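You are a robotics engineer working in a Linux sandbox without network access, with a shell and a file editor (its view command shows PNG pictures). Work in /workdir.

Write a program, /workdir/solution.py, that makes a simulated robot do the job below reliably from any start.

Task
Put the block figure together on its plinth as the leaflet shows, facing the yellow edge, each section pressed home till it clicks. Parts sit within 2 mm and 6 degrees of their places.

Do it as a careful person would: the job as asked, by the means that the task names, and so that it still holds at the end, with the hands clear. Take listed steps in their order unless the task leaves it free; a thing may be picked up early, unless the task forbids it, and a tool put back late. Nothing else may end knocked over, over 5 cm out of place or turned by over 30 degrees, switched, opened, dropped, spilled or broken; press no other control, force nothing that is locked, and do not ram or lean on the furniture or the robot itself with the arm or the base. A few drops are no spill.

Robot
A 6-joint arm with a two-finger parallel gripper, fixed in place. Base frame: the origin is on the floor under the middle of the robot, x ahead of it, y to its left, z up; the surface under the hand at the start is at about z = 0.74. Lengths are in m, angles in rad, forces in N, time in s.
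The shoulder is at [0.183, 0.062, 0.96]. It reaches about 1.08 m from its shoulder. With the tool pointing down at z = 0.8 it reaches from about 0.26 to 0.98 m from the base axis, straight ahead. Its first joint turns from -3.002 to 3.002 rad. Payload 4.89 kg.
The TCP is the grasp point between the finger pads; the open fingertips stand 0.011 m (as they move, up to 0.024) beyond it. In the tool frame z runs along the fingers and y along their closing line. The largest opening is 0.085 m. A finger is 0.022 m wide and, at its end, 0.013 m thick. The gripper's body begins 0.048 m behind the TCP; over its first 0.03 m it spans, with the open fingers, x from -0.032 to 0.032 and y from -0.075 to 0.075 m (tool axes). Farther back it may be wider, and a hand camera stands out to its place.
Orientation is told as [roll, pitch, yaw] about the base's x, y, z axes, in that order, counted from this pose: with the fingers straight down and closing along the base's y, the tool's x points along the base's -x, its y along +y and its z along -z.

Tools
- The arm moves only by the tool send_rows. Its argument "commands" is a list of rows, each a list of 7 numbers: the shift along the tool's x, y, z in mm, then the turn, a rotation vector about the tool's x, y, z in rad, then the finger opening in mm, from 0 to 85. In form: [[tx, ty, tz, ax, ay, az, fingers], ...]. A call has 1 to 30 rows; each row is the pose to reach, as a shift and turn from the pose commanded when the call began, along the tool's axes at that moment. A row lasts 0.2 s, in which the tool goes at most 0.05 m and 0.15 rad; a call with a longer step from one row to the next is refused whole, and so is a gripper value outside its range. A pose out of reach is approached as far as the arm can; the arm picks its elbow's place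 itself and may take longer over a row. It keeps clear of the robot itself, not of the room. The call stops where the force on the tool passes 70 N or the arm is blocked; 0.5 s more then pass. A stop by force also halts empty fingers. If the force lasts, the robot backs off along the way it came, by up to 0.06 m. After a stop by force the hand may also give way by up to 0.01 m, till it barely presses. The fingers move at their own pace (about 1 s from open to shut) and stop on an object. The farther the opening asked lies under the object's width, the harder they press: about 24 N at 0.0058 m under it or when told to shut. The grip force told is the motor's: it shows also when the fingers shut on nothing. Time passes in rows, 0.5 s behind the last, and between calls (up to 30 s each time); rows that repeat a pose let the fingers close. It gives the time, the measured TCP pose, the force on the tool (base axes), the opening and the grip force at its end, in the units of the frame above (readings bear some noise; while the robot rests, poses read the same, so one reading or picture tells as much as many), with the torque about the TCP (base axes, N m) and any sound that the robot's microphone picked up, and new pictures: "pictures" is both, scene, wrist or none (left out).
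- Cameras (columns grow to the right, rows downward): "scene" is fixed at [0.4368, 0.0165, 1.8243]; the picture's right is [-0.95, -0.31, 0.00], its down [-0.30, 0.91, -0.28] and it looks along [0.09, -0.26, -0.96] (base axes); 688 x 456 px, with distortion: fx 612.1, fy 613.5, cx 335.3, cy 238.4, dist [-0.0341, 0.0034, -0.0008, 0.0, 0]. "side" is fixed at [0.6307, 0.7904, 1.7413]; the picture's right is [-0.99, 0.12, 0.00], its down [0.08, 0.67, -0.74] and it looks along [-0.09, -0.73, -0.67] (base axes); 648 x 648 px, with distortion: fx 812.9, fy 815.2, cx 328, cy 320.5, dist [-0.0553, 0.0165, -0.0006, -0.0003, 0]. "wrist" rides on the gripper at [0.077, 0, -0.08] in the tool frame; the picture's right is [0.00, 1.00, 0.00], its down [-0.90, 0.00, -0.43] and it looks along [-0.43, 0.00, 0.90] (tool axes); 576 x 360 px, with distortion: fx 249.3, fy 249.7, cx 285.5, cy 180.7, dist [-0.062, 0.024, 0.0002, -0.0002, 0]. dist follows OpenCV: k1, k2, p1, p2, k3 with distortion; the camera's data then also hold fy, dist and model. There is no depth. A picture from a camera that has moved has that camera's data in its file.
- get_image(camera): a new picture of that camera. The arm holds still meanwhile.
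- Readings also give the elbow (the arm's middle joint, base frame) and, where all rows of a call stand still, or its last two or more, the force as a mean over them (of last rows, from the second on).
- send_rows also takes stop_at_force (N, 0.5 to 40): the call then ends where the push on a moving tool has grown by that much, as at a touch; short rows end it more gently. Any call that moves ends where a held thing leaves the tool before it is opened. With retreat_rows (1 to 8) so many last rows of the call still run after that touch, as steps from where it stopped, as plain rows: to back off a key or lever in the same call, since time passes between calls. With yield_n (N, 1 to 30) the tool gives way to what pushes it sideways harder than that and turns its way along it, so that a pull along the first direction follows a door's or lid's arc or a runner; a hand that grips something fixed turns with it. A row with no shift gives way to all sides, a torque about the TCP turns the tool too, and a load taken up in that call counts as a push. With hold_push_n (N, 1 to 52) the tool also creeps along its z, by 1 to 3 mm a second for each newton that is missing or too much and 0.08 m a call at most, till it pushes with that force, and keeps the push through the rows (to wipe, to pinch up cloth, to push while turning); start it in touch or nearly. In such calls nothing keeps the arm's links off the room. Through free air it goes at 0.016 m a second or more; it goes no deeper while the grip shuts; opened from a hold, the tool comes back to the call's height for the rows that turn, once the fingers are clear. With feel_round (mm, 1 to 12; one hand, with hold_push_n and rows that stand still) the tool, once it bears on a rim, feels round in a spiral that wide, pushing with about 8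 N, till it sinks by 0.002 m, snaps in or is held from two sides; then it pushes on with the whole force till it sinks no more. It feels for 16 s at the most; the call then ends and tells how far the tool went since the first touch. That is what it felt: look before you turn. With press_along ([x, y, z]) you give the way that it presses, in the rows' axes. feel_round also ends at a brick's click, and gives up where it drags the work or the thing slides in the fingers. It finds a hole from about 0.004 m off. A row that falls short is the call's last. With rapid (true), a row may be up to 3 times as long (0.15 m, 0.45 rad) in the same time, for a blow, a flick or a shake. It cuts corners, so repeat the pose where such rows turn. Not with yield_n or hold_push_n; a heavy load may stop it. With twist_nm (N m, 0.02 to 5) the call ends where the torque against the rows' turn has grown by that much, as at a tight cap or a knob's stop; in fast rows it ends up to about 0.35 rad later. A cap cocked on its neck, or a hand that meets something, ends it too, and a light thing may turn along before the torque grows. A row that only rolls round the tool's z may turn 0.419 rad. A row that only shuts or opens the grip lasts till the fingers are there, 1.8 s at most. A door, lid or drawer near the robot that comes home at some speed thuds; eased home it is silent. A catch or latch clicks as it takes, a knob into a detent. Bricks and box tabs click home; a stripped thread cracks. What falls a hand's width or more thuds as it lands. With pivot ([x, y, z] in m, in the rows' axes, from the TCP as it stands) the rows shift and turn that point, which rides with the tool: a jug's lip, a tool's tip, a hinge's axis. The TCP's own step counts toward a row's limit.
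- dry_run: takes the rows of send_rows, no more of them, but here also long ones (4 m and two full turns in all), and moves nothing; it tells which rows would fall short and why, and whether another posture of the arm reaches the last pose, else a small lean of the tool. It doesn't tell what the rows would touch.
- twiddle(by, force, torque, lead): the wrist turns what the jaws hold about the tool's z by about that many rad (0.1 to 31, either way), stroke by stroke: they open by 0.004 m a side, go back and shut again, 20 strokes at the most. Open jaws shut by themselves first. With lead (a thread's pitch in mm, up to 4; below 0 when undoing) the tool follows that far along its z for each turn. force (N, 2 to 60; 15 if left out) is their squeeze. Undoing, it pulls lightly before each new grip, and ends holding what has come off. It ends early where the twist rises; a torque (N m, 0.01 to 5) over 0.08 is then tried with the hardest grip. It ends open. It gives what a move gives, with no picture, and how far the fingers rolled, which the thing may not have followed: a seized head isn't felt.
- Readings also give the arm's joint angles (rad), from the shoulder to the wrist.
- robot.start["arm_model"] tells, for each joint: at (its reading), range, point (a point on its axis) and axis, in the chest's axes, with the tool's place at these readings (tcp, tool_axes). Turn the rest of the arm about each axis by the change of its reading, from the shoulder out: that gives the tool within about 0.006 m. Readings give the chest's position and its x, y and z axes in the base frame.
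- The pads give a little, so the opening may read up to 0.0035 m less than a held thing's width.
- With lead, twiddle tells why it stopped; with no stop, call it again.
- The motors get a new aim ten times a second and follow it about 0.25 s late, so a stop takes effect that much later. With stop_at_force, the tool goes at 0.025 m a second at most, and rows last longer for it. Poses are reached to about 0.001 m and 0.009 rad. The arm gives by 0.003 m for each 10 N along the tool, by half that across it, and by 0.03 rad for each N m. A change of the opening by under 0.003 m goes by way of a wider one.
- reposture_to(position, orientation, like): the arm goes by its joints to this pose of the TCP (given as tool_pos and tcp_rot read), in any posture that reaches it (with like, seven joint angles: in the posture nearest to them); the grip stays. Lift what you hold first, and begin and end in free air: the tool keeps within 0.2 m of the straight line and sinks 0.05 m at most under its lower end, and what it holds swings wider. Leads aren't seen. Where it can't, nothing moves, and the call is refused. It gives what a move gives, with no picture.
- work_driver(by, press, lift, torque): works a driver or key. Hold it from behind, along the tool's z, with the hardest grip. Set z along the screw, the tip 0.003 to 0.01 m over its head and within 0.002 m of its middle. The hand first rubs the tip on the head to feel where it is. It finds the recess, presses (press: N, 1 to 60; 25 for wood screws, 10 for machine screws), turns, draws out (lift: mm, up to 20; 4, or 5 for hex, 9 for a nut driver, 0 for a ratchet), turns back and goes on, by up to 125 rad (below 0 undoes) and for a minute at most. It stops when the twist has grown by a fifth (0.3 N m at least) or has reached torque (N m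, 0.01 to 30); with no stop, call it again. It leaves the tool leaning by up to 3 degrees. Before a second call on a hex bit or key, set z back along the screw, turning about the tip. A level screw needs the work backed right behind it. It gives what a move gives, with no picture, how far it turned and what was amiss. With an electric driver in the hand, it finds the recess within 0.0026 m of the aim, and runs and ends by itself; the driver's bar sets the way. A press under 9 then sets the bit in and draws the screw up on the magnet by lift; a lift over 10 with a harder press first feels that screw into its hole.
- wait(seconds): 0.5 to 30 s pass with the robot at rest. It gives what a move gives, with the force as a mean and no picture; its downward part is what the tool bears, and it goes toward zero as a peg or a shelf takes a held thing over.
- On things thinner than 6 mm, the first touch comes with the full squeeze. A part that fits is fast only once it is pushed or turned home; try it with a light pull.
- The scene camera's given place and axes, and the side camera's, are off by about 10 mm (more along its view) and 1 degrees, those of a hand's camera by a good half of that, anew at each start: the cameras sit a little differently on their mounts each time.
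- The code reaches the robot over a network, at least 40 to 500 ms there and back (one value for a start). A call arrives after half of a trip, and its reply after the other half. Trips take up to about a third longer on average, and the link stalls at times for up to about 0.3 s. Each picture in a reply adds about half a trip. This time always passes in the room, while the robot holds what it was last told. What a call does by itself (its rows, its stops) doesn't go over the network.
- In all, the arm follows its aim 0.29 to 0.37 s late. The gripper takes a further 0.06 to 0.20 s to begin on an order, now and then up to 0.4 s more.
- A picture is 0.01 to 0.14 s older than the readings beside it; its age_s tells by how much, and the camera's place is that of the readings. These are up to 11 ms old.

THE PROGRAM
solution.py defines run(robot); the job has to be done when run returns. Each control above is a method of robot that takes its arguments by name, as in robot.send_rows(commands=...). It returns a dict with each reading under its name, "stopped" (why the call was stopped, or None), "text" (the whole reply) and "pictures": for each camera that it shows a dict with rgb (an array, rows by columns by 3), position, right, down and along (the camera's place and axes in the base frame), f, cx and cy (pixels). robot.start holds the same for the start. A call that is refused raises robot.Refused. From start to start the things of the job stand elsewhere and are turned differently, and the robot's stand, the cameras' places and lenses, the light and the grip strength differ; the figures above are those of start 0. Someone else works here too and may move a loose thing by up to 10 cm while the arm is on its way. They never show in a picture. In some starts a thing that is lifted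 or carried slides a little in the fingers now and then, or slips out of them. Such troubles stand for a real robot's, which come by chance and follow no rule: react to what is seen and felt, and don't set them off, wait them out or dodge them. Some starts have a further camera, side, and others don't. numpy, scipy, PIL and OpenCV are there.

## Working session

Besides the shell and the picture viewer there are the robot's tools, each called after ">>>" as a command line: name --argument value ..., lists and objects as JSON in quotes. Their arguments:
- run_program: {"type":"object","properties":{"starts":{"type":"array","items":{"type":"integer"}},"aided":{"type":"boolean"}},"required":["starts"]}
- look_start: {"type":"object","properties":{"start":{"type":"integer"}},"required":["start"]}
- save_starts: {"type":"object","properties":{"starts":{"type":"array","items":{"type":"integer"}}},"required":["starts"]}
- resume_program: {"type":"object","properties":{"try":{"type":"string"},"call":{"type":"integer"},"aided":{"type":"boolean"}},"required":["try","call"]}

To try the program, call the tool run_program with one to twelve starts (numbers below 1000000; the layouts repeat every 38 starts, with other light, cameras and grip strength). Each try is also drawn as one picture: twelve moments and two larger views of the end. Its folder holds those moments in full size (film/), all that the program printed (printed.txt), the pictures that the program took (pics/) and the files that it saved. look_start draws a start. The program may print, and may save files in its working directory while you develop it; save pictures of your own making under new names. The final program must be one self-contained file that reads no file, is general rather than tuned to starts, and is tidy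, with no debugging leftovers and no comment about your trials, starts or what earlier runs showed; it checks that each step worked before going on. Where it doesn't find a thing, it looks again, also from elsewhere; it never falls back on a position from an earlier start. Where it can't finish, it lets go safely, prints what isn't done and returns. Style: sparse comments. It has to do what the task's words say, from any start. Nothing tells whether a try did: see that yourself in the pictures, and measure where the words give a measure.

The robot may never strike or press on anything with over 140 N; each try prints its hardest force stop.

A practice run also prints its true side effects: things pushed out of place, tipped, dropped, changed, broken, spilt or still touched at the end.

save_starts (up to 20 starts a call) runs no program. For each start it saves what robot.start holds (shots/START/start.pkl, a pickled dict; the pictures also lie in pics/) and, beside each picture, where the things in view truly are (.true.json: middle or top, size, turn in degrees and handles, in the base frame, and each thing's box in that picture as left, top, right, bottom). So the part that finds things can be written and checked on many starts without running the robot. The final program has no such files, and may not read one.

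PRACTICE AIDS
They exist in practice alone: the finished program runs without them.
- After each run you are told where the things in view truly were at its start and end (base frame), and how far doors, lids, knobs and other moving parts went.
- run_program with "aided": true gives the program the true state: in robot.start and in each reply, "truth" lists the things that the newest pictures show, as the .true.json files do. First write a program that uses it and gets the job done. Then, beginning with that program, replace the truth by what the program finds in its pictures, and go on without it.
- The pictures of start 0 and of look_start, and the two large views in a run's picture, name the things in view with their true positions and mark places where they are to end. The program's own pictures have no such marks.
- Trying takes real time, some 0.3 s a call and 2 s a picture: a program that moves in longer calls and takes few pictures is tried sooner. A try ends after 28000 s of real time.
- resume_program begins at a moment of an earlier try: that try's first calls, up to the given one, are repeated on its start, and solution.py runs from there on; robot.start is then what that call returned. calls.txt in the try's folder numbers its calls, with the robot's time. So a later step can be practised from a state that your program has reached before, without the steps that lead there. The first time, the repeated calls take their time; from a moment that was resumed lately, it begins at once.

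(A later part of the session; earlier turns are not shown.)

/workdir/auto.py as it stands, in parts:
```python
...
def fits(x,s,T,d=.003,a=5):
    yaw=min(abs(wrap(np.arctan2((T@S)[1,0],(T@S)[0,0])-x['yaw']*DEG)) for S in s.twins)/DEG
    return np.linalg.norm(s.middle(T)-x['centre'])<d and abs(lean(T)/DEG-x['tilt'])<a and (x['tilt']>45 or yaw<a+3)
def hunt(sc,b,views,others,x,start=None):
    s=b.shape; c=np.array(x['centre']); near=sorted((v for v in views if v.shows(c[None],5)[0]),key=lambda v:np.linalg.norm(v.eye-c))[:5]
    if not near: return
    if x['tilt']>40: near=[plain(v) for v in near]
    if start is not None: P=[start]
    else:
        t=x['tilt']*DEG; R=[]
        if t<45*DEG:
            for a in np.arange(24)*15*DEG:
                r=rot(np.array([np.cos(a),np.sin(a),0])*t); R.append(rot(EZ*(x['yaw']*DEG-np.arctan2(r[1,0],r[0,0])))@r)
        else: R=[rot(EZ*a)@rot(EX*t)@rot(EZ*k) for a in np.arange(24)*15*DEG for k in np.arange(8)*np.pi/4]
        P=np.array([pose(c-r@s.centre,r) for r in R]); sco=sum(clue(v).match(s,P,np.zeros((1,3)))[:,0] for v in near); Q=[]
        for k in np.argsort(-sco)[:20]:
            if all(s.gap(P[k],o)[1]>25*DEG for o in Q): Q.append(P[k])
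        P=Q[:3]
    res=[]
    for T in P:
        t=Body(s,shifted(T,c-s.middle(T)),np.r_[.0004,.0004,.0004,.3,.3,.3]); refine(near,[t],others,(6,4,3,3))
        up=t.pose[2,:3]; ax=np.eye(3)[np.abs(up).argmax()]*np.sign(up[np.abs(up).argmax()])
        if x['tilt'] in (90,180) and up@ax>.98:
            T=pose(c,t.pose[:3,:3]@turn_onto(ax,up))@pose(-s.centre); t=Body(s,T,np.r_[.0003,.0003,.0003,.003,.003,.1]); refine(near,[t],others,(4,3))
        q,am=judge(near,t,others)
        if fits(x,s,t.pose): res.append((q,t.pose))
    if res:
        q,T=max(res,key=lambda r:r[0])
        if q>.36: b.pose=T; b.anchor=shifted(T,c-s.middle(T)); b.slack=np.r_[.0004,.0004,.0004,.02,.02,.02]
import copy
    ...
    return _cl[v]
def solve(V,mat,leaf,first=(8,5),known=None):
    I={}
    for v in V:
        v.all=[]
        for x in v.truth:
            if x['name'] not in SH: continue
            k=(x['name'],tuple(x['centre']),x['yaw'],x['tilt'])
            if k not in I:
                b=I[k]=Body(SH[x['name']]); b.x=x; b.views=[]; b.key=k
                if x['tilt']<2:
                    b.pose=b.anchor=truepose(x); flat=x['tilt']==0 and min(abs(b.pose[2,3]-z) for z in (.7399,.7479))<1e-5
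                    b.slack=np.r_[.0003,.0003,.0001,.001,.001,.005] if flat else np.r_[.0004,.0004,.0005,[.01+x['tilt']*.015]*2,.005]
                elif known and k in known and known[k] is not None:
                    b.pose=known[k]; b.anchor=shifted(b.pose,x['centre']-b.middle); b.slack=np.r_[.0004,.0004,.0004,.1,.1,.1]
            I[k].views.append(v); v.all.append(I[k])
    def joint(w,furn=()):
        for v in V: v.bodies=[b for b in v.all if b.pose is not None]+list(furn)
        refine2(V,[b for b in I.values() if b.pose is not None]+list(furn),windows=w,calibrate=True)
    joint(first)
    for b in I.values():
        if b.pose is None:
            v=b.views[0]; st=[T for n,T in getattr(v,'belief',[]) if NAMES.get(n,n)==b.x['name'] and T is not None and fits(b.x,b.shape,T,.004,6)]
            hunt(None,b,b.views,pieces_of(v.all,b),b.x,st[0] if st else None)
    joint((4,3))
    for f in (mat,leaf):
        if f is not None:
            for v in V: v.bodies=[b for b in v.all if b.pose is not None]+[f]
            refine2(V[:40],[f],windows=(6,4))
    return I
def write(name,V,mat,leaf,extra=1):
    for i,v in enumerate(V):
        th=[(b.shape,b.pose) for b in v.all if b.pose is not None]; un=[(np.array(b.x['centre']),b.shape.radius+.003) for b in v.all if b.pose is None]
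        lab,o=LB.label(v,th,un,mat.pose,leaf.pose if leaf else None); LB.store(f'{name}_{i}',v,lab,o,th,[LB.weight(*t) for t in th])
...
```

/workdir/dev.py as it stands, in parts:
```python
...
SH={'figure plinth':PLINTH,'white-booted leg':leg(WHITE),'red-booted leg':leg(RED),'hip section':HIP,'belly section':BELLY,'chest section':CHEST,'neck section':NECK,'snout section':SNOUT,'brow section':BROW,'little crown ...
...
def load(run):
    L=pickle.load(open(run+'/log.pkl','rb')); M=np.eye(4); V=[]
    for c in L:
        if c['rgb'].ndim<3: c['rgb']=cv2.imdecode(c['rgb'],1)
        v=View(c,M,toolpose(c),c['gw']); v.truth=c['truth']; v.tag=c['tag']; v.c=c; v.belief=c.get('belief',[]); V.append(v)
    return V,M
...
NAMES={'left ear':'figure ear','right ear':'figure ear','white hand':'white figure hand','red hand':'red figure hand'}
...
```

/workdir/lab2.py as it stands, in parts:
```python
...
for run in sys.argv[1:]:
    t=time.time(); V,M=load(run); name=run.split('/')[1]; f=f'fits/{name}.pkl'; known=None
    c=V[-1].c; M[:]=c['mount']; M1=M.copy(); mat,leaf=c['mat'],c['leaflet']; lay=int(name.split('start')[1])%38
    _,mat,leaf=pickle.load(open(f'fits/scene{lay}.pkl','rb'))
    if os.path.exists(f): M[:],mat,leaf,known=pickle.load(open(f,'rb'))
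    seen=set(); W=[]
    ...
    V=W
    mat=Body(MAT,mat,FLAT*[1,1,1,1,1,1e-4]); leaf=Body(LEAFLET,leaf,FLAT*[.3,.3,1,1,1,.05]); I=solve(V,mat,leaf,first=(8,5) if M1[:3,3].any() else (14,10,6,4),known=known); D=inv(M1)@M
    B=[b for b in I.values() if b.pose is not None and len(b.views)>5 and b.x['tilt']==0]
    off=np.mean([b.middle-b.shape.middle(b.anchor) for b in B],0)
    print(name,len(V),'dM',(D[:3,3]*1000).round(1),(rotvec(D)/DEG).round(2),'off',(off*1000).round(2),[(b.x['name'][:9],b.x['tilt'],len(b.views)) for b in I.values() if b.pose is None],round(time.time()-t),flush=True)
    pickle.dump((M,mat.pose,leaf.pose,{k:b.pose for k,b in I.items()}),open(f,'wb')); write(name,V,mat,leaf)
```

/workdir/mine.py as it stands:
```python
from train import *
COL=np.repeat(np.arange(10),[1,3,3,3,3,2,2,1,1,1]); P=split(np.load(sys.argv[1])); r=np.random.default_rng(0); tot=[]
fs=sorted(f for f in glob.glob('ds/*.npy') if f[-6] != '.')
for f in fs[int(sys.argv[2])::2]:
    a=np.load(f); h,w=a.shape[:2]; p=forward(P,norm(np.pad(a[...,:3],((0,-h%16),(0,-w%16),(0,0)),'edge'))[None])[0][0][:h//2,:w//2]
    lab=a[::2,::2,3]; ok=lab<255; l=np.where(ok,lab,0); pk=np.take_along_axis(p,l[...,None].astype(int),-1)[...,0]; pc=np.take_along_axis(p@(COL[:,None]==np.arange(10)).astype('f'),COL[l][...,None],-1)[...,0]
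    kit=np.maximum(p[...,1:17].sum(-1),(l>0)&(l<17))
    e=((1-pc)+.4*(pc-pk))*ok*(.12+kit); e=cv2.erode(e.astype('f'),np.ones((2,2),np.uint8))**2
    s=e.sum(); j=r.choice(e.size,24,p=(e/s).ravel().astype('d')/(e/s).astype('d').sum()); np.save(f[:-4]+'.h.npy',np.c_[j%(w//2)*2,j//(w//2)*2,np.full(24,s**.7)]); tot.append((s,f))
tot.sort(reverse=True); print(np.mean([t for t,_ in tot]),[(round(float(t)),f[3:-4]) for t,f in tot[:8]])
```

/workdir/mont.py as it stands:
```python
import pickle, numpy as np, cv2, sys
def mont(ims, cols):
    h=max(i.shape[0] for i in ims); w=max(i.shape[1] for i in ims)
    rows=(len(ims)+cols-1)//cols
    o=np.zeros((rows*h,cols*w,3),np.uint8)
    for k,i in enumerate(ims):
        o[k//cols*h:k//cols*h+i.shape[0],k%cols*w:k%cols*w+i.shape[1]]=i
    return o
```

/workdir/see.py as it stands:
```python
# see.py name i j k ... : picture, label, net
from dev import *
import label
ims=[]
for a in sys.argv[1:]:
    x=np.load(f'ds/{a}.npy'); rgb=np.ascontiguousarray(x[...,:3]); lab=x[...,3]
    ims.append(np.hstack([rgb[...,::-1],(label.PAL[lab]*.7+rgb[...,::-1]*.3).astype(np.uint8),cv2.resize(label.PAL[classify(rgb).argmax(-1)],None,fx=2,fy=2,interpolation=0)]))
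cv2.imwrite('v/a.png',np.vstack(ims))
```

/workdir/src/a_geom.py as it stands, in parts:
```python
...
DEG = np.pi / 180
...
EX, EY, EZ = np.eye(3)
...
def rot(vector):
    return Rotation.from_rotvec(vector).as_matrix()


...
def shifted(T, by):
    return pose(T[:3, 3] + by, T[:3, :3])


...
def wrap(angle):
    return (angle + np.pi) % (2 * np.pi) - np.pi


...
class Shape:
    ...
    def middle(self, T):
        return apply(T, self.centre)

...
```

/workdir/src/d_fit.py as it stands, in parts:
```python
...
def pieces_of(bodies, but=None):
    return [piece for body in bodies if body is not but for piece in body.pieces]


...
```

>>> run_program --starts '[20,22,23,24,28,30,31,34]' --aided true

```text
start 20: the program ran to its end; ended at 468 s after 220 calls; force stops 0; side effects: fig ear on the floor; picture: runs/013_start20/film.png
truly, at the start (base frame, m): figure plinth middle [0.593, -0.153, 0.765], turned 33.0 degrees; white-booted leg middle [0.721, -0.093, 0.771], turned 99.0 degrees; red-booted leg middle [0.392, -0.334, 0.771], turned -2.0 degrees; hip section middle [0.497, -0.364, 0.762], turned -103.0 degrees; belly section middle [0.771, 0.048, 0.762], turned -91.0 degrees; chest section middle [0.696, -0.306, 0.765], turned 122.0 degrees; neck section middle [0.545, -0.446, 0.762], turned 28.0 degrees; snout section middle [0.656, -0.432, 0.762], turned -138.0 degrees; brow section middle [0.818, -0.163, 0.765], turned 75.0 degrees; little crown middle [0.759, -0.264, 0.76], turned 43.0 degrees; figure ear middle [0.858, -0.313, 0.756], turned -165.0 degrees; figure ear middle [0.512, -0.262, 0.76], turned 108.0 degrees; white-sleeved arm middle [0.583, -0.33, 0.774], turned -139.0 degrees; red-sleeved arm middle [0.653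, -0.03, 0.77], turned 80.0 degrees; white figure hand middle [0.617, -0.375, 0.763], turned -131.0 degrees; red figure hand middle [0.593, -0.522, 0.763], turned 143.0 degrees
truly, at the end (base frame, m): figure plinth middle [0.593, -0.153, 0.765], turned 33.0 degrees; white-booted leg middle [0.643, -0.207, 0.769], turned 13.0 degrees; red-booted leg middle [0.566, -0.503, 0.771], turned 57.0 degrees; hip section middle [0.681, -0.16, 0.779], turned -170.0 degrees; belly section middle [0.846, -0.01, 0.772], turned 36.0 degrees; chest section middle [0.529, -0.479, 0.765], turned -152.0 degrees; neck section middle [0.554, -0.419, 0.762], turned 12.0 degrees; snout section middle [0.489, -0.433, 0.762], turned -170.0 degrees; brow section middle [0.49, -0.479, 0.794], turned 98.0 degrees; little crown middle [0.722, -0.522, 0.752], turned -41.0 degrees; figure ear middle [0.858, -0.313, 0.756], turned -165.0 degrees; figure ear middle [-0.084, -0.286, 0.012], turned -172.0 degrees; white-sleeved arm middle [0.621, -0.42, 0.765], turned 129.0 degrees; red-sleeved arm middle [0.653, -0.03, 0.77], turned 80.0 degrees; white figure hand middle [0.606, -0.367, 0.763], turned -161.0 degrees; red figure hand middle [0.747, -0.174, 0.76], turned -157.0 degrees
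[('chest sec', 0), ('brow sect', 14), ('belly sec', 90), ('hip secti', 124), ('snout sec', 160), ('white-boo', 136), ('red-boote', 141), ('white-sle', 108), ('red-sleev', 15), ('neck sect', 0), ('little cr', 0), ('white han', 0), ('red hand', 90), ('left ear', 22), ('right ear', 90)]
t 467.4 cpu 42 pics 62

start 22: the program ran to its end; ended at 399 s after 212 calls; force stops 0; side effects: none; picture: runs/013_start22/film.png
truly, at the start (base frame, m): figure plinth middle [0.689, -0.296, 0.765], turned 119.0 degrees; white-booted leg middle [0.851, 0.021, 0.766], turned 88.0 degrees; red-booted leg middle [0.557, -0.411, 0.771], turned 131.0 degrees; hip section middle [0.472, -0.479, 0.762], turned 123.0 degrees; belly section middle [0.905, -0.148, 0.762], turned -138.0 degrees; chest section middle [0.803, -0.426, 0.765], turned -151.0 degrees; neck section middle [0.509, -0.318, 0.759], turned -118.0 degrees; snout section middle [0.555, -0.538, 0.762], turned 76.0 degrees; brow section middle [1.045, -0.285, 0.761], turned 145.0 degrees; little crown middle [0.71, -0.549, 0.76], turned -78.0 degrees; figure ear middle [0.973, -0.297, 0.76], turned -145.0 degrees; figure ear middle [0.598, -0.629, 0.76], turned -47.0 degrees; white-sleeved arm middle [0.64, -0.409, 0.774], turned -76.0 degrees; red-sleeved arm middle [0.905, -0.323, 0.774], turned -174.0 degrees; white figure hand middle [0.939, -0.015, 0.755], turned 142.0 degrees; red figure hand middle [0.783, -0.203, 0.763], turned 95.0 degrees
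truly, at the end (base frame, m): figure plinth middle [0.689, -0.296, 0.765], turned 119.0 degrees; white-booted leg middle [0.851, 0.021, 0.766], turned 88.0 degrees; red-booted leg middle [0.516, -0.412, 0.764], turned 17.0 degrees; hip section middle [0.809, -0.253, 0.77], turned 173.0 degrees; belly section middle [0.793, -0.335, 0.772], turned 129.0 degrees; chest section middle [0.505, -0.614, 0.764], turned 111.0 degrees; neck section middle [0.509, -0.318, 0.759], turned -118.0 degrees; snout section middle [0.846, -0.198, 0.762], turned 55.0 degrees; brow section middle [1.045, -0.285, 0.761], turned 145.0 degrees; little crown middle [0.417, -0.518, 0.752], turned 67.0 degrees; figure ear middle [0.672, -0.525, 0.76], turned 89.0 degrees; figure ear middle [0.576, -0.651, 0.752], turned -46.0 degrees; white-sleeved arm middle [0.788, -0.141, 0.764], turned 67.0 degrees; red-sleeved arm middle [0.872, -0.34, 0.764], turned -117.0 degrees; white figure hand middle [0.93, 0.063, 0.755], turned 142.0 degrees; red figure hand middle [0.811, -0.3, 0.764], turned -125.0 degrees
[('chest sec', 90), ('brow sect', 7), ('belly sec', 24), ('hip secti', 23), ('snout sec', 0), ('white-boo', 15), ('red-boote', 90), ('white-sle', 90), ('red-sleev', 90), ('neck sect', 13), ('little cr', 0), ('white han', 0), ('red hand', 90), ('left ear', 90), ('right ear', 90)]
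t 398.9 cpu 36 pics 58

start 23: the program ran to its end; ended at 479 s after 228 calls; force stops 0; side effects: none; picture: runs/013_start23/film.png
truly, at the start (base frame, m): figure plinth middle [0.706, -0.282, 0.765], turned 138.0 degrees; white-booted leg middle [0.845, -0.114, 0.771], turned 177.0 degrees; red-booted leg middle [0.476, -0.436, 0.771], turned -105.0 degrees; hip section middle [0.631, -0.51, 0.762], turned 129.0 degrees; belly section middle [0.962, -0.152, 0.762], turned -139.0 degrees; chest section middle [0.858, -0.425, 0.765], turned -93.0 degrees; neck section middle [0.491, -0.557, 0.76], turned -137.0 degrees; snout section middle [0.685, -0.641, 0.762], turned 132.0 degrees; brow section middle [1.081, -0.238, 0.765], turned -158.0 degrees; little crown middle [1.016, -0.094, 0.752], turned -106.0 degrees; figure ear middle [0.815, -0.251, 0.76], turned 159.0 degrees; figure ear middle [0.664, -0.448, 0.76], turned 138.0 degrees; white-sleeved arm middle [0.584, -0.34, 0.774], turned 175.0 degrees; red-sleeved arm middle [0.88, -0.212, 0.774], turned 109.0 degrees; white figure hand middle [0.891, -0.293, 0.763], turned 82.0 degrees; red figure hand middle [0.52, -0.597, 0.76], turned -9.0 degrees
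truly, at the end (base frame, m): figure plinth middle [0.706, -0.282, 0.765], turned 138.0 degrees; white-booted leg middle [0.676, -0.39, 0.762], turned 78.0 degrees; red-booted leg middle [0.605, -0.69, 0.754], turned -129.0 degrees; hip section middle [0.816, -0.434, 0.79], turned 149.0 degrees; belly section middle [0.703, -0.582, 0.762], turned 138.0 degrees; chest section middle [0.797, -0.458, 0.765], turned 65.0 degrees; neck section middle [0.491, -0.557, 0.76], turned -137.0 degrees; snout section middle [0.573, -0.572, 0.762], turned -148.0 degrees; brow section middle [1.081, -0.238, 0.765], turned -158.0 degrees; little crown middle [0.768, -0.489, 0.788], turned -54.0 degrees; figure ear middle [0.597, -0.63, 0.76], turned -47.0 degrees; figure ear middle [0.628, -0.551, 0.76], turned 150.0 degrees; white-sleeved arm middle [0.723, -0.542, 0.764], turned -123.0 degrees; red-sleeved arm middle [0.662, -0.349, 0.774], turned 97.0 degrees; white figure hand middle [0.657, -0.683, 0.764], turned 23.0 degrees; red figure hand middle [0.52, -0.597, 0.76], turned -9.0 degrees
[('chest sec', 0), ('brow sect', 0), ('belly sec', 0), ('hip secti', 12), ('snout sec', 160), ('white-boo', 124), ('red-boote', 124), ('white-sle', 90), ('red-sleev', 90), ('neck sect', 17), ('little cr', 90), ('white han', 90), ('red hand', 15), ('left ear', 90), ('right ear', 180)]
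t 479.0 cpu 37 pics 60

start 24: the program ran to its end; ended at 391 s after 212 calls; force stops 0; side effects: none; picture: runs/013_start24/film.png
truly, at the start (base frame, m): figure plinth middle [0.544, -0.305, 0.765], turned -20.0 degrees; white-booted leg middle [0.906, -0.164, 0.767], turned -17.0 degrees; red-booted leg middle [0.471, -0.555, 0.771], turned -149.0 degrees; hip section middle [0.392, -0.576, 0.762], turned 142.0 degrees; belly section middle [0.929, -0.297, 0.76], turned -129.0 degrees; chest section middle [0.686, -0.431, 0.765], turned -141.0 degrees; neck section middle [0.511, -0.674, 0.762], turned 144.0 degrees; snout section middle [0.56, -0.578, 0.762], turned -52.0 degrees; brow section middle [0.748, -0.112, 0.765], turned 48.0 degrees; little crown middle [0.826, -0.178, 0.76], turned 29.0 degrees; figure ear middle [0.671, -0.081, 0.756], turned -166.0 degrees; figure ear middle [0.276, -0.503, 0.752], turned 155.0 degrees; white-sleeved arm middle [0.622, -0.547, 0.774], turned 141.0 degrees; red-sleeved arm middle [0.673, -0.189, 0.774], turned 25.0 degrees; white figure hand middle [0.853, -0.36, 0.763], turned -99.0 degrees; red figure hand middle [0.681, -0.345, 0.763], turned -63.0 degrees
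truly, at the end (base frame, m): figure plinth middle [0.544, -0.305, 0.765], turned -20.0 degrees; white-booted leg middle [0.906, -0.164, 0.767], turned -17.0 degrees; red-booted leg middle [0.735, -0.206, 0.762], turned -156.0 degrees; hip section middle [0.58, -0.566, 0.772], turned -113.0 degrees; belly section middle [0.929, -0.297, 0.76], turned -129.0 degrees; chest section middle [0.476, -0.721, 0.758], turned 121.0 degrees; neck section middle [0.684, -0.544, 0.76], turned 127.0 degrees; snout section middle [0.681, -0.367, 0.762], turned -166.0 degrees; brow section middle [0.746, -0.264, 0.766], turned 175.0 degrees; little crown middle [0.854, -0.086, 0.752], turned -26.0 degrees; figure ear middle [0.671, -0.081, 0.756], turned -166.0 degrees; figure ear middle [0.319, -0.566, 0.752], turned 156.0 degrees; white-sleeved arm middle [0.538, -0.476, 0.769], turned 43.0 degrees; red-sleeved arm middle [0.831, -0.307, 0.764], turned -44.0 degrees; white figure hand middle [0.691, -0.419, 0.76], turned 53.0 degrees; red figure hand middle [0.661, -0.618, 0.752], turned 111.0 degrees
[('chest sec', 3), ('brow sect', 152), ('belly sec', 15), ('hip secti', 90), ('snout sec', 0), ('white-boo', 12), ('red-boote', 124), ('white-sle', 66), ('red-sleev', 90), ('neck sect', 15), ('little cr', 180), ('white han', 90), ('red hand', 90), ('left ear', 21), ('right ear', 0)]
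t 391.2 cpu 36 pics 58

start 28: the program ran to its end; ended at 487 s after 231 calls; force stops 0; side effects: none; picture: runs/013_start28/film.png
truly, at the start (base frame, m): figure plinth middle [0.682, -0.286, 0.765], turned -135.0 degrees; white-booted leg middle [0.995, -0.03, 0.763], turned 87.0 degrees; red-booted leg middle [0.711, -0.57, 0.771], turned -38.0 degrees; hip section middle [0.499, -0.508, 0.762], turned 61.0 degrees; belly section middle [0.926, -0.118, 0.762], turned 147.0 degrees; chest section middle [0.791, -0.359, 0.765], turned -163.0 degrees; neck section middle [0.609, -0.64, 0.762], turned -56.0 degrees; snout section middle [0.688, -0.496, 0.762], turned -42.0 degrees; brow section middle [1.047, -0.159, 0.761], turned 141.0 degrees; little crown middle [0.82, -0.115, 0.76], turned -135.0 degrees; figure ear middle [0.722, -0.138, 0.76], turned 127.0 degrees; figure ear middle [0.436, -0.418, 0.76], turned -142.0 degrees; white-sleeved arm middle [0.628, -0.425, 0.774], turned -26.0 degrees; red-sleeved arm middle [0.871, -0.411, 0.774], turned 143.0 degrees; white figure hand middle [0.952, -0.25, 0.763], turned -1.0 degrees; red figure hand middle [0.599, -0.357, 0.763], turned 3.0 degrees
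truly, at the end (base frame, m): figure plinth middle [0.682, -0.286, 0.765], turned -135.0 degrees; white-booted leg middle [0.769, -0.225, 0.764], turned 62.0 degrees; red-booted leg middle [0.717, -0.183, 0.772], turned -48.0 degrees; hip section middle [0.52, -0.566, 0.762], turned 88.0 degrees; belly section middle [0.555, -0.454, 0.762], turned -84.0 degrees; chest section middle [0.69, -0.617, 0.763], turned 162.0 degrees; neck section middle [0.608, -0.643, 0.762], turned -57.0 degrees; snout section middle [0.656, -0.419, 0.762], turned 156.0 degrees; brow section middle [1.047, -0.159, 0.761], turned 141.0 degrees; little crown middle [0.925, -0.337, 0.76], turned 98.0 degrees; figure ear middle [0.692, -0.372, 0.768], turned -51.0 degrees; figure ear middle [0.995, -0.389, 0.752], turned -26.0 degrees; white-sleeved arm middle [0.56, -0.628, 0.762], turned -140.0 degrees; red-sleeved arm middle [0.881, -0.419, 0.772], turned 138.0 degrees; white figure hand middle [0.616, -0.358, 0.763], turned 56.0 degrees; red figure hand middle [0.487, -0.61, 0.755], turned -1.0 degrees
[('chest sec', 8), ('brow sect', 10), ('belly sec', 180), ('hip secti', 0), ('snout sec', 160), ('white-boo', 90), ('red-boote', 90), ('white-sle', 92), ('red-sleev', 24), ('neck sect', 0), ('little cr', 0), ('white han', 180), ('red hand', 180), ('left ear', 56), ('right ear', 90)]
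t 487.1 cpu 38 pics 65

start 30: the program ran to its end; ended at 441 s after 224 calls; force stops 0; side effects: none; picture: runs/013_start30/film.png
truly, at the start (base frame, m): figure plinth middle [0.541, -0.286, 0.765], turned -135.0 degrees; white-booted leg middle [0.77, -0.15, 0.771], turned 102.0 degrees; red-booted leg middle [0.349, -0.388, 0.771], turned 136.0 degrees; hip section middle [0.466, -0.418, 0.762], turned -127.0 degrees; belly section middle [0.912, -0.132, 0.754], turned -53.0 degrees; chest section middle [0.65, -0.396, 0.765], turned -141.0 degrees; neck section middle [0.482, -0.651, 0.762], turned -33.0 degrees; snout section middle [0.3, -0.477, 0.762], turned 150.0 degrees; brow section middle [0.737, -0.29, 0.765], turned -45.0 degrees; little crown middle [0.833, -0.072, 0.752], turned 44.0 degrees; figure ear middle [0.683, -0.002, 0.756], turned -171.0 degrees; figure ear middle [0.598, -0.351, 0.76], turned -114.0 degrees; white-sleeved arm middle [0.567, -0.553, 0.774], turned 108.0 degrees; red-sleeved arm middle [0.826, 0.004, 0.766], turned -4.0 degrees; white figure hand middle [0.689, -0.477, 0.759], turned 51.0 degrees; red figure hand middle [0.559, -0.152, 0.763], turned -95.0 degrees
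truly, at the end (base frame, m): figure plinth middle [0.541, -0.286, 0.765], turned -135.0 degrees; white-booted leg middle [0.687, -0.313, 0.764], turned 115.0 degrees; red-booted leg middle [0.484, -0.481, 0.772], turned 102.0 degrees; hip section middle [0.721, -0.137, 0.772], turned 60.0 degrees; belly section middle [0.737, -0.204, 0.772], turned -142.0 degrees; chest section middle [0.782, -0.33, 0.765], turned 129.0 degrees; neck section middle [0.391, -0.472, 0.764], turned 0.0 degrees; snout section middle [0.3, -0.477, 0.762], turned 150.0 degrees; brow section middle [0.886, -0.106, 0.758], turned 26.0 degrees; little crown middle [0.509, -0.444, 0.76], turned 173.0 degrees; figure ear middle [0.683, -0.002, 0.756], turned -171.0 degrees; figure ear middle [0.8, 0.063, 0.752], turned -103.0 degrees; white-sleeved arm middle [0.875, -0.304, 0.761], turned 139.0 degrees; red-sleeved arm middle [0.336, -0.336, 0.761], turned 125.0 degrees; white figure hand middle [0.689, -0.477, 0.759], turned 51.0 degrees; red figure hand middle [0.778, -0.213, 0.76], turned 54.0 degrees
[('chest sec', 0), ('brow sect', 152), ('belly sec', 90), ('hip secti', 90), ('snout sec', 0), ('white-boo', 90), ('red-boote', 90), ('white-sle', 68), ('red-sleev', 66), ('neck sect', 90), ('little cr', 0), ('white han', 24), ('red hand', 90), ('left ear', 15), ('right ear', 90)]
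t 440.9 cpu 38 pics 61

start 31: the program ran to its end; ended at 386 s after 216 calls; force stops 0; side effects: none; picture: runs/013_start31/film.png
truly, at the start (base frame, m): figure plinth middle [0.576, -0.392, 0.765], turned -135.0 degrees; white-booted leg middle [0.848, -0.328, 0.771], turned 138.0 degrees; red-booted leg middle [0.464, -0.452, 0.771], turned -39.0 degrees; hip section middle [0.436, -0.688, 0.762], turned -32.0 degrees; belly section middle [0.845, -0.19, 0.76], turned -162.0 degrees; chest section middle [0.67, -0.517, 0.765], turned 132.0 degrees; neck section middle [0.514, -0.769, 0.762], turned -19.0 degrees; snout section middle [0.588, -0.662, 0.762], turned -11.0 degrees; brow section middle [0.908, -0.365, 0.765], turned -143.0 degrees; little crown middle [0.668, -0.605, 0.76], turned 99.0 degrees; figure ear middle [0.768, -0.468, 0.76], turned 92.0 degrees; figure ear middle [0.351, -0.535, 0.76], turned 42.0 degrees; white-sleeved arm middle [0.502, -0.635, 0.774], turned 144.0 degrees; red-sleeved arm middle [0.698, -0.395, 0.774], turned -120.0 degrees; white figure hand middle [0.973, -0.218, 0.755], turned 133.0 degrees; red figure hand middle [0.544, -0.588, 0.763], turned -110.0 degrees
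truly, at the end (base frame, m): figure plinth middle [0.576, -0.392, 0.765], turned -135.0 degrees; white-booted leg middle [0.546, -0.614, 0.764], turned 70.0 degrees; red-booted leg middle [0.456, -0.452, 0.771], turned -34.0 degrees; hip section middle [0.436, -0.688, 0.762], turned -32.0 degrees; belly section middle [0.845, -0.19, 0.76], turned -162.0 degrees; chest section middle [0.749, -0.387, 0.765], turned 167.0 degrees; neck section middle [0.851, -0.442, 0.764], turned 27.0 degrees; snout section middle [0.489, -0.577, 0.762], turned -29.0 degrees; brow section middle [0.827, -0.508, 0.757], turned 49.0 degrees; little crown middle [0.429, -0.567, 0.764], turned 123.0 degrees; figure ear middle [0.728, -0.21, 0.76], turned -116.0 degrees; figure ear middle [0.738, -0.483, 0.76], turned 24.0 degrees; white-sleeved arm middle [0.499, -0.63, 0.764], turned 106.0 degrees; red-sleeved arm middle [0.501, -0.454, 0.767], turned 118.0 degrees; white figure hand middle [0.751, -0.437, 0.76], turned 34.0 degrees; red figure hand middle [0.444, -0.524, 0.763], turned -37.0 degrees
[('chest sec', 0), ('brow sect', 0), ('belly sec', 9), ('hip secti', 0), ('snout sec', 0), ('white-boo', 90), ('red-boote', 0), ('white-sle', 90), ('red-sleev', 84), ('neck sect', 66), ('little cr', 90), ('white han', 90), ('red hand', 180), ('left ear', 180), ('right ear', 0)]
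t 385.8 cpu 39 pics 56

start 34: the program ran to its end; ended at 423 s after 222 calls; force stops 0; side effects: none; picture: runs/013_start34/film.png
truly, at the start (base frame, m): figure plinth middle [0.647, -0.322, 0.765], turned -135.0 degrees; white-booted leg middle [0.96, -0.146, 0.767], turned -10.0 degrees; red-booted leg middle [0.731, -0.236, 0.771], turned -49.0 degrees; hip section middle [0.599, -0.708, 0.76], turned -104.0 degrees; belly section middle [0.93, -0.039, 0.754], turned -9.0 degrees; chest section middle [0.832, -0.352, 0.765], turned 121.0 degrees; neck section middle [0.516, -0.655, 0.76], turned -167.0 degrees; snout section middle [0.641, -0.591, 0.762], turned -9.0 degrees; brow section middle [0.904, -0.285, 0.765], turned 127.0 degrees; little crown middle [0.582, -0.424, 0.76], turned -70.0 degrees; figure ear middle [0.667, -0.19, 0.76], turned 125.0 degrees; figure ear middle [0.477, -0.494, 0.76], turned -94.0 degrees; white-sleeved arm middle [0.697, -0.539, 0.774], turned 147.0 degrees; red-sleeved arm middle [0.95, -0.235, 0.774], turned 149.0 degrees; white figure hand middle [0.61, -0.483, 0.763], turned -75.0 degrees; red figure hand middle [0.73, -0.383, 0.763], turned -62.0 degrees
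truly, at the end (base frame, m): figure plinth middle [0.647, -0.322, 0.765], turned -135.0 degrees; white-booted leg middle [0.799, -0.422, 0.771], turned -1.0 degrees; red-booted leg middle [0.662, -0.779, 0.756], turned 28.0 degrees; hip section middle [0.599, -0.708, 0.76], turned -104.0 degrees; belly section middle [0.686, -0.398, 0.763], turned 68.0 degrees; chest section middle [0.643, -0.636, 0.768], turned 120.0 degrees; neck section middle [0.516, -0.655, 0.76], turned -167.0 degrees; snout section middle [0.481, -0.577, 0.762], turned -148.0 degrees; brow section middle [0.946, -0.188, 0.772], turned -168.0 degrees; little crown middle [0.754, -0.357, 0.76], turned 123.0 degrees; figure ear middle [0.591, -0.574, 0.76], turned 111.0 degrees; figure ear middle [0.718, -0.258, 0.76], turned -14.0 degrees; white-sleeved arm middle [0.722, -0.489, 0.774], turned 165.0 degrees; red-sleeved arm middle [0.531, -0.482, 0.774], turned 179.0 degrees; white figure hand middle [0.834, -0.196, 0.763], turned 152.0 degrees; red figure hand middle [0.572, -0.616, 0.764], turned -34.0 degrees
[('chest sec', 13), ('brow sect', 90), ('belly sec', 152), ('hip secti', 9), ('snout sec', 0), ('white-boo', 0), ('red-boote', 90), ('white-sle', 0), ('red-sleev', 0), ('neck sect', 14), ('little cr', 180), ('white han', 0), ('red hand', 90), ('left ear', 0), ('right ear', 90)]
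t 422.7 cpu 43 pics 57
```

```bash
cd /workdir && export OPENBLAS_NUM_THREADS=1 && cat > t4.py <<'E'
from dev import *
for f in glob.glob('fits/012*.pkl'):
    M,_,_,K=pickle.load(open(f,'rb'))
    o=[]
    for (n,c,yaw,tilt),T in K.items():
        if tilt>45:
            if T is None: o.append(f'{n[:8]} t{tilt} None'); continue
            s=SH[n]; e=min((abs(wrap(np.arctan2((T@S)[1,0],(T@S)[0,0])-yaw*DEG))/DEG,(T@S)[2,0]) for S in s.twins)
            o.append(f'{n[:8]} t{tilt} e{e[0]:.0f} xz{e[1]:.1f}')
    print(f,' | '.join(o))
E
python3 t4.py; python3 -c "
import json;print(json.load(open('shots/0/'+[f for f in __import__('os').listdir('shots/0') if f.endswith('true.json')][0]))[1] if 0 else '')"; python3 - <<'E'
import pickle
L=pickle.load(open('/workdir/runs/009_start36/log.pkl','rb'))
print([x for x in L[-1]['truth'] if x['name'].startswith('belly')])
E
```

```text
fits/012_start19.pkl red-slee t64 e1 xz0.9 | red-slee t108 e2 xz1.0 | figure e t71 e1 xz-1.0 | figure e t90 e53 xz-0.0 | figure e t69 e1 xz-0.9 | figure e t90 e55 xz-0.0 | figure e t90 e1 xz-0.0 | figure e t90 e18 xz-1.0 | white-sl t70 e1 xz-0.3 | white-sl t66 e4 xz0.9 | figure e t90 e37 xz-1.0 | hip sect t73 e0 xz1.0 | hip sect t90 e0 xz0.0 | snout se t75 e0 xz0.9 | snout se t180 e0 xz-0.0 | white-bo t73 e3 xz-1.0 | white-bo t90 e26 xz1.0 | white-bo t90 e108 xz1.0 | neck sec t71 e4 xz-0.9 | white-bo t90 e32 xz1.0 | neck sec t136 e1 xz-0.0 | white-bo t90 None | chest se t69 e0 xz-0.9 | white-bo t90 e57 xz1.0 | chest se t180 e0 xz0.0 | neck sec t136 e1 xz-0.0 | snout se t160 e1 xz-0.0 | white fi t70 None | white-bo t90 None | little c t72 None | white-bo t90 None | hip sect t90 e1 xz-0.0 | little c t90 None | figure e t90 e0 xz1.0 | brow sec t71 e0 xz0.9 | white-bo t90 e68 xz1.0 | brow sec t90 e0 xz-0.0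 | little c t90 e1 xz0.0 | figure e t90 e51 xz1.0
fits/012_start16.pkl red figu t77 None | neck sec t69 e1 xz0.9 | chest se t82 e0 xz-0.4 | chest se t90 e1 xz0.0 | figure e t72 e2 xz0.3 | figure e t72 e3 xz1.0 | figure e t180 e1 xz0.0 | red-boot t72 e1 xz-0.3 | red-boot t80 e2 xz1.0 | chest se t90 e6 xz0.0 | red-slee t72 e2 xz1.0 | red-slee t90 e1 xz-0.0 | hip sect t70 e2 xz0.9 | chest se t90 e0 xz-0.0 | red-slee t90 e0 xz0.0 | brow sec t68 e2 xz-0.9 | snout se t87 e3 xz1.0 | snout se t90 None | snout se t90 e117 xz-1.0
fits/012_start12.pkl figure e t75 e1 xz-0.4 | figure e t90 e1 xz0.0 | red-slee t70 e0 xz0.4 | red-slee t90 e1 xz0.0 | chest se t73 e0 xz-0.3 | chest se t171 e0 xz0.0 | figure e t90 e1 xz0.0 | hip sect t78 e1 xz0.4 | hip sect t180 e0 xz-0.0 | chest se t170 e1 xz0.0 | white fi t75 e3 xz-0.9 | little c t73 e4 xz0.3 | figure e t71 e1 xz0.4 | figure e t90 e0 xz0.0 | chest se t170 e0 xz0.0 | white-sl t70 e6 xz-0.3 | figure e t90 e0 xz-0.0 | white-sl t108 e4 xz-1.0 | white-bo t72 e2 xz1.0 | white-bo t90 None | figure e t90 e1 xz0.0 | white-bo t90 e24 xz-1.0 | belly se t69 e1 xz0.4 | chest se t170 None | belly se t180 None | red-slee t90 e0 xz0.0 | white-bo t90 None | chest se t169 e0 xz0.0 | neck sec t72 e1 xz-0.4 | neck sec t180 e0 xz0.0 | figure e t90 e0 xz-0.0
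fits/012_start13.pkl white-sl t71 None | white-sl t90 e1 xz-0.0 | white-bo t74 e7 xz0.9 | hip sect t71 e1 xz-0.3 | hip sect t90 e1 xz-0.0 | white-sl t90 e0 xz0.0 | snout se t72 e1 xz1.0 | snout se t180 e0 xz-0.0 | red-boot t71 e2 xz-0.4 | red-boot t104 e3 xz1.0 | hip sect t90 e0 xz-0.0 | little c t72 None | neck sec t69 e1 xz-0.0 | red-slee t78 e3 xz0.3 | figure e t72 e1 xz-0.3 | figure e t90 e1 xz-0.0 | chest se t80 e1 xz-1.0 | belly se t75 e4 xz-1.0

[{'name': 'belly section', 'centre': [0.916, -0.185, 0.754], 'size': [0.08, 0.048, 0.028], 'yaw': 9.0, 'tilt': 180, 'foot_top_z': [0.74, 0.767]}]
```

```bash
cd /workdir && export OPENBLAS_NUM_THREADS=1 && python3 - <<'E'
s=open('auto.py').read()
s=s.replace("""        else: R=[rot(EZ*a)@rot(EX*t)@rot(EZ*k) for a in np.arange(24)*15*DEG for k in np.arange(8)*np.pi/4]
""","""        else:
            for k in np.arange(48)*7.5*DEG:
                r=rot(EX*t)@rot(EZ*k)
                if x['tilt']==90 and abs(np.sin(2*k))>.01 and k*180/np.pi%30>1: continue
                if abs(r[2,0])<.995: R.append(rot(EZ*(x['yaw']*DEG-np.arctan2(r[1,0],r[0,0])))@r)
                else: R+=[rot(EZ*a)@r for a in np.arange(24)*15*DEG]
""")
s=s.replace("if q>.36:","if q>(.1 if x['tilt']==180 else .33):")
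s=s.replace("""    joint(first)
""","""    flat=[b for b in I.values() if b.pose is not None and b.slack[2]<.0002 and len(b.views)>4]
    if off is None:
        keep=[b.slack for b in flat]
        for b in flat: b.slack=b.slack*[6,6,1,1,1,1]
        joint(first); off=np.median([b.middle-b.shape.middle(b.anchor) for b in flat],0)*[1,1,0]
        for b,k in zip(flat,keep): b.slack=k
    for b in I.values():
        b.x=dict(b.x,centre=b.x['centre']+off)
        if b.pose is not None: b.pose=b.anchor=shifted(b.anchor,off)
    solve.off=off
    joint((5,))
""").replace("known=None):\n    I={}","known=None,off=None):\n    I={}")
s=s.replace("""            hunt(None,b,b.views,pieces_of(v.all,b),b.x,st[0] if st else None)
""","""            hunt(None,b,b.views,pieces_of(v.all,b),b.x,st[0] if st else None)
            if b.pose is None and st: hunt(None,b,b.views,pieces_of(v.all,b),b.x)
            if b.pose is None and st and NAMES.get(v.c['held'],v.c['held'])==b.x['name'] and fits(b.x,b.shape,st[0],.002,3):
                b.pose=b.anchor=shifted(st[0],b.x['centre']-b.shape.middle(st[0])); b.slack=np.r_[.0003,.0003,.0003,.005,.005,.005]
""")
open('auto.py','w').write(s)
s=open('lab2.py').read()
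s=s.replace("known=None\n","known=None; off=None\n").replace("M[:],mat,leaf,known=pickle.load(open(f,'rb'))","M[:],mat,leaf,known,*o=pickle.load(open(f,'rb')); off=o[0] if o else None").replace("known=known)","known=known,off=off)")
s=s.replace("'off',(off*1000).round(2)","'off',(solve.off*1000).round(1),(off*1000).round(1)").replace("for k,b in I.items()}),open","for k,b in I.items()},solve.off),open")
open('lab2.py','w').write(s)
E
(python3 lab2.py runs/013_start2{0,2,3,4} runs/012_start1{2,3} runs/009_start36 runs/011_start{1,2} > l0.log 2>&1 &
python3 lab2.py runs/013_start{28,30,31,34} runs/012_start1{6,9} runs/011_start{7,9} > l1.log 2>&1; wait); cat l0.log l1.log | cut -c1-330
```

```text
Still running in the background as job /tmp/bash_jobs.1000/6f5f6b6f5f42 (pid 3943).
```

```bash
cd /workdir && cat l0.log l1.log | cut -c1-260
```

```text
013_start20 61 dM [-4.5  3.4 -7.7] [-0.08  0.23 -0.22] off [1.  0.7 0. ] [0.1 0.1 0. ] [('figure ea', 90, 57), ('brow sect', 14, 2), ('hip secti', 124, 29)] 67
013_start22 58 dM [ 4.1 -2.8 -3.1] [-0.66 -0.16 -0.  ] off [ 1.  -0.5  0. ] [0.1 0.  0. ] [('white-sle', 90, 4), ('red figur', 90, 1), ('red-boote', 90, 2)] 68
013_start23 60 dM [-3.7  2.2 -3.6] [-0.14 -0.24 -0.33] off [ 0.9 -0.5  0. ] [0.1 0.  0. ] [('white fig', 90, 1), ('white fig', 90, 1), ('white-sle', 71, 1), ('white fig', 90, 1)] 69
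013_start24 58 dM [-0.4  1.8  3.1] [-0.48  0.43 -0.42] off [-0.6 -0.   0. ] [-0.1  0.   0. ] [('neck sect', 70, 1)] 59
012_start12 58 dM [-4.8 -0.2 -7.4] [-0.21 -0.14  0.28] off [-0.7  0.1  0. ] [ 0. -0.  0.] [('white-boo', 90, 1), ('chest sec', 170, 2), ('white-boo', 90, 1)] 56
012_start13 51 dM [ 1.7  0.2 -0.2] [ 0.19  0.12 -0.14] off [-0.  -1.2  0. ] [ 0.1 -0.1  0. ] [] 56
009_start36 76 dM [-0. -0.  0.] [-0.01  0.01  0.03] off [-0.1 -1.5 -0. ] [ 0. -0.  0.] [] 62
011_start1 91 dM [ 0.  -0.3 -0. ] [-0.07 -0.01  0.01] off [-0.6  0.6 -0. ] [0.  0.  0.1] [] 74
011_start2 153 dM [-0.1 -0.6  0.1] [-0.13  0.02 -0.01] off [-1.   0.3  0. ] [-0.1  0.  -0. ] [('white fig', 90, 2)] 80
013_start28 65 dM [0.1 3.7 5.7] [0.29 0.14 0.32] off [ 0.6 -0.7  0. ] [-0.  0.  0.] [('red-boote', 72, 1), ('white-boo', 90, 1), ('white-boo', 90, 3), ('white-boo', 90, 6), ('white-boo', 90, 3), ('white-boo', 90, 5), ('white-boo', 90, 1), ('white-boo', 90, 1),
013_start30 61 dM [ 2.  -2.8  9.6] [-0.29 -0.4   0.13] off [ 0.7 -0.9  0. ] [ 0. -0.  0.] [('white-boo', 90, 2), ('white-boo', 90, 2)] 72
013_start31 56 dM [4.5 2.  0.5] [0.27 0.58 0.87] off [0.1 1.3 0. ] [ 0. -0.  0.] [('white-boo', 90, 1), ('white-boo', 90, 2), ('little cr', 90, 1), ('white-boo', 90, 1), ('little cr', 90, 2), ('white-boo', 90, 3), ('little cr', 90, 4)] 76
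013_start34 57 dM [ 6.5 -1.7 -1.3] [0.11 0.14 0.02] off [0.1 0.4 0. ] [0.  0.1 0. ] [('little cr', 70, 1), ('red figur', 90, 2)] 67
012_start16 53 dM [ -4.5  -3.  -11.1] [ 0.63 -0.19  0.16] off [ 0.7 -0.7 -0. ] [ 0.  -0.1  0. ] [('snout sec', 90, 1)] 52
012_start19 65 dM [-1.8 -0.2 -3.3] [-0.26  0.12  0.  ] off [0.4 1.2 0. ] [0.  0.1 0. ] [('white-boo', 90, 2), ('white-boo', 90, 1), ('little cr', 72, 1), ('white-boo', 90, 3), ('little cr', 90, 3)] 66
011_start7 123 dM [-0.2 -0.3 -0.1] [-0.07  0.05 -0.02] off [-0.7 -0.5 -0. ] [-0. -0. -0.] [] 120
011_start9 109 dM [-0.  -0.1  0.1] [-0.06  0.   -0.01] off [-0.5 -0.8  0. ] [-0.  -0.1  0. ] [] 59
```

```bash
cd /workdir && export OPENBLAS_NUM_THREADS=1 && python3 - <<'E'
s=open('auto.py').read()
s=s.replace("k=(x['name'],tuple(x['centre']),x['yaw'],x['tilt'])","k=(x['name'],tuple(x['centre']),x['yaw']*(x['tilt']!=90),x['tilt'])")
s=s.replace("    I={}\n","    I={}; known=known and {(k[0],k[1],k[2]*(k[3]!=90),k[3]):T for k,T in known.items() if T is not None}\n")
open('auto.py','w').write(s)
E
(python3 lab2.py runs/013_start2{0,2,3} runs/012_start1{2,9} > l0.log 2>&1 &
python3 lab2.py runs/013_start{28,30,31,34} runs/012_start16 > l1.log 2>&1; wait); cat l0.log l1.log | sed 's/dM.*\] \[(/[(/' | cut -c1-200; (python3 mine.py net2.npy 0 & python3 mine.py net2.npy 1; wait)
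```

```text
013_start20 61 [('figure ea', 90, 57), ('brow sect', 14, 2), ('hip secti', 124, 29)] 39
013_start22 58 dM [ 4.1 -2.8 -3.1] [-0.66 -0.16 -0.  ] off [ 1.  -0.5  0. ] [0.1 0.  0. ] [] 35
013_start23 60 [('white-sle', 71, 1)] 38
012_start12 58 [('chest sec', 170, 2)] 36
012_start19 65 [('little cr', 72, 1)] 43
013_start28 65 [('red-boote', 72, 1), ('figure ea', 64, 2)] 35
013_start30 61 dM [ 2.  -2.8  9.6] [-0.29 -0.4   0.13] off [ 0.7 -0.9  0. ] [ 0. -0.  0.] [] 34
013_start31 56 dM [4.5 2.  0.5] [0.27 0.58 0.87] off [0.1 1.3 0. ] [ 0. -0.  0.] [] 37
013_start34 57 [('little cr', 70, 1)] 34
012_start16 53 dM [ -4.5  -3.  -11.1] [ 0.63 -0.19  0.16] off [ 0.7 -0.7 -0. ] [ 0.  -0.1  0. ] [] 32
344.2694 [(11252, '011_start2_80'), (4737, '013_start22_5'), (3044, '012_start19_51'), (2547, '013_start30_41'), (2482, '013_start23_19'), (2445, '012_start19_64'), (2227, '012_start19_19'), (2076, '012_start13_8')]
323.59402 [(6866, '013_start28_14'), (3872, '012_start13_10'), (2596, '013_start30_19'), (2586, '013_start23_23'), (2479, '013_start22_16'), (2408, '013_start24_16'), (2285, '013_start28_2'), (2246, '013_start28_27')]
```

```bash
cd /workdir && export OPENBLAS_NUM_THREADS=1 && python3 see.py 011_start2_80 013_start28_14 013_start22_5 && python3 -c "
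import cv2;a=cv2.imread('v/a.png');cv2.imwrite('v/a.png',cv2.resize(a,None,fx=.75,fy=.75,interpolation=cv2.INTER_AREA))"
```

```text
(no output)
```

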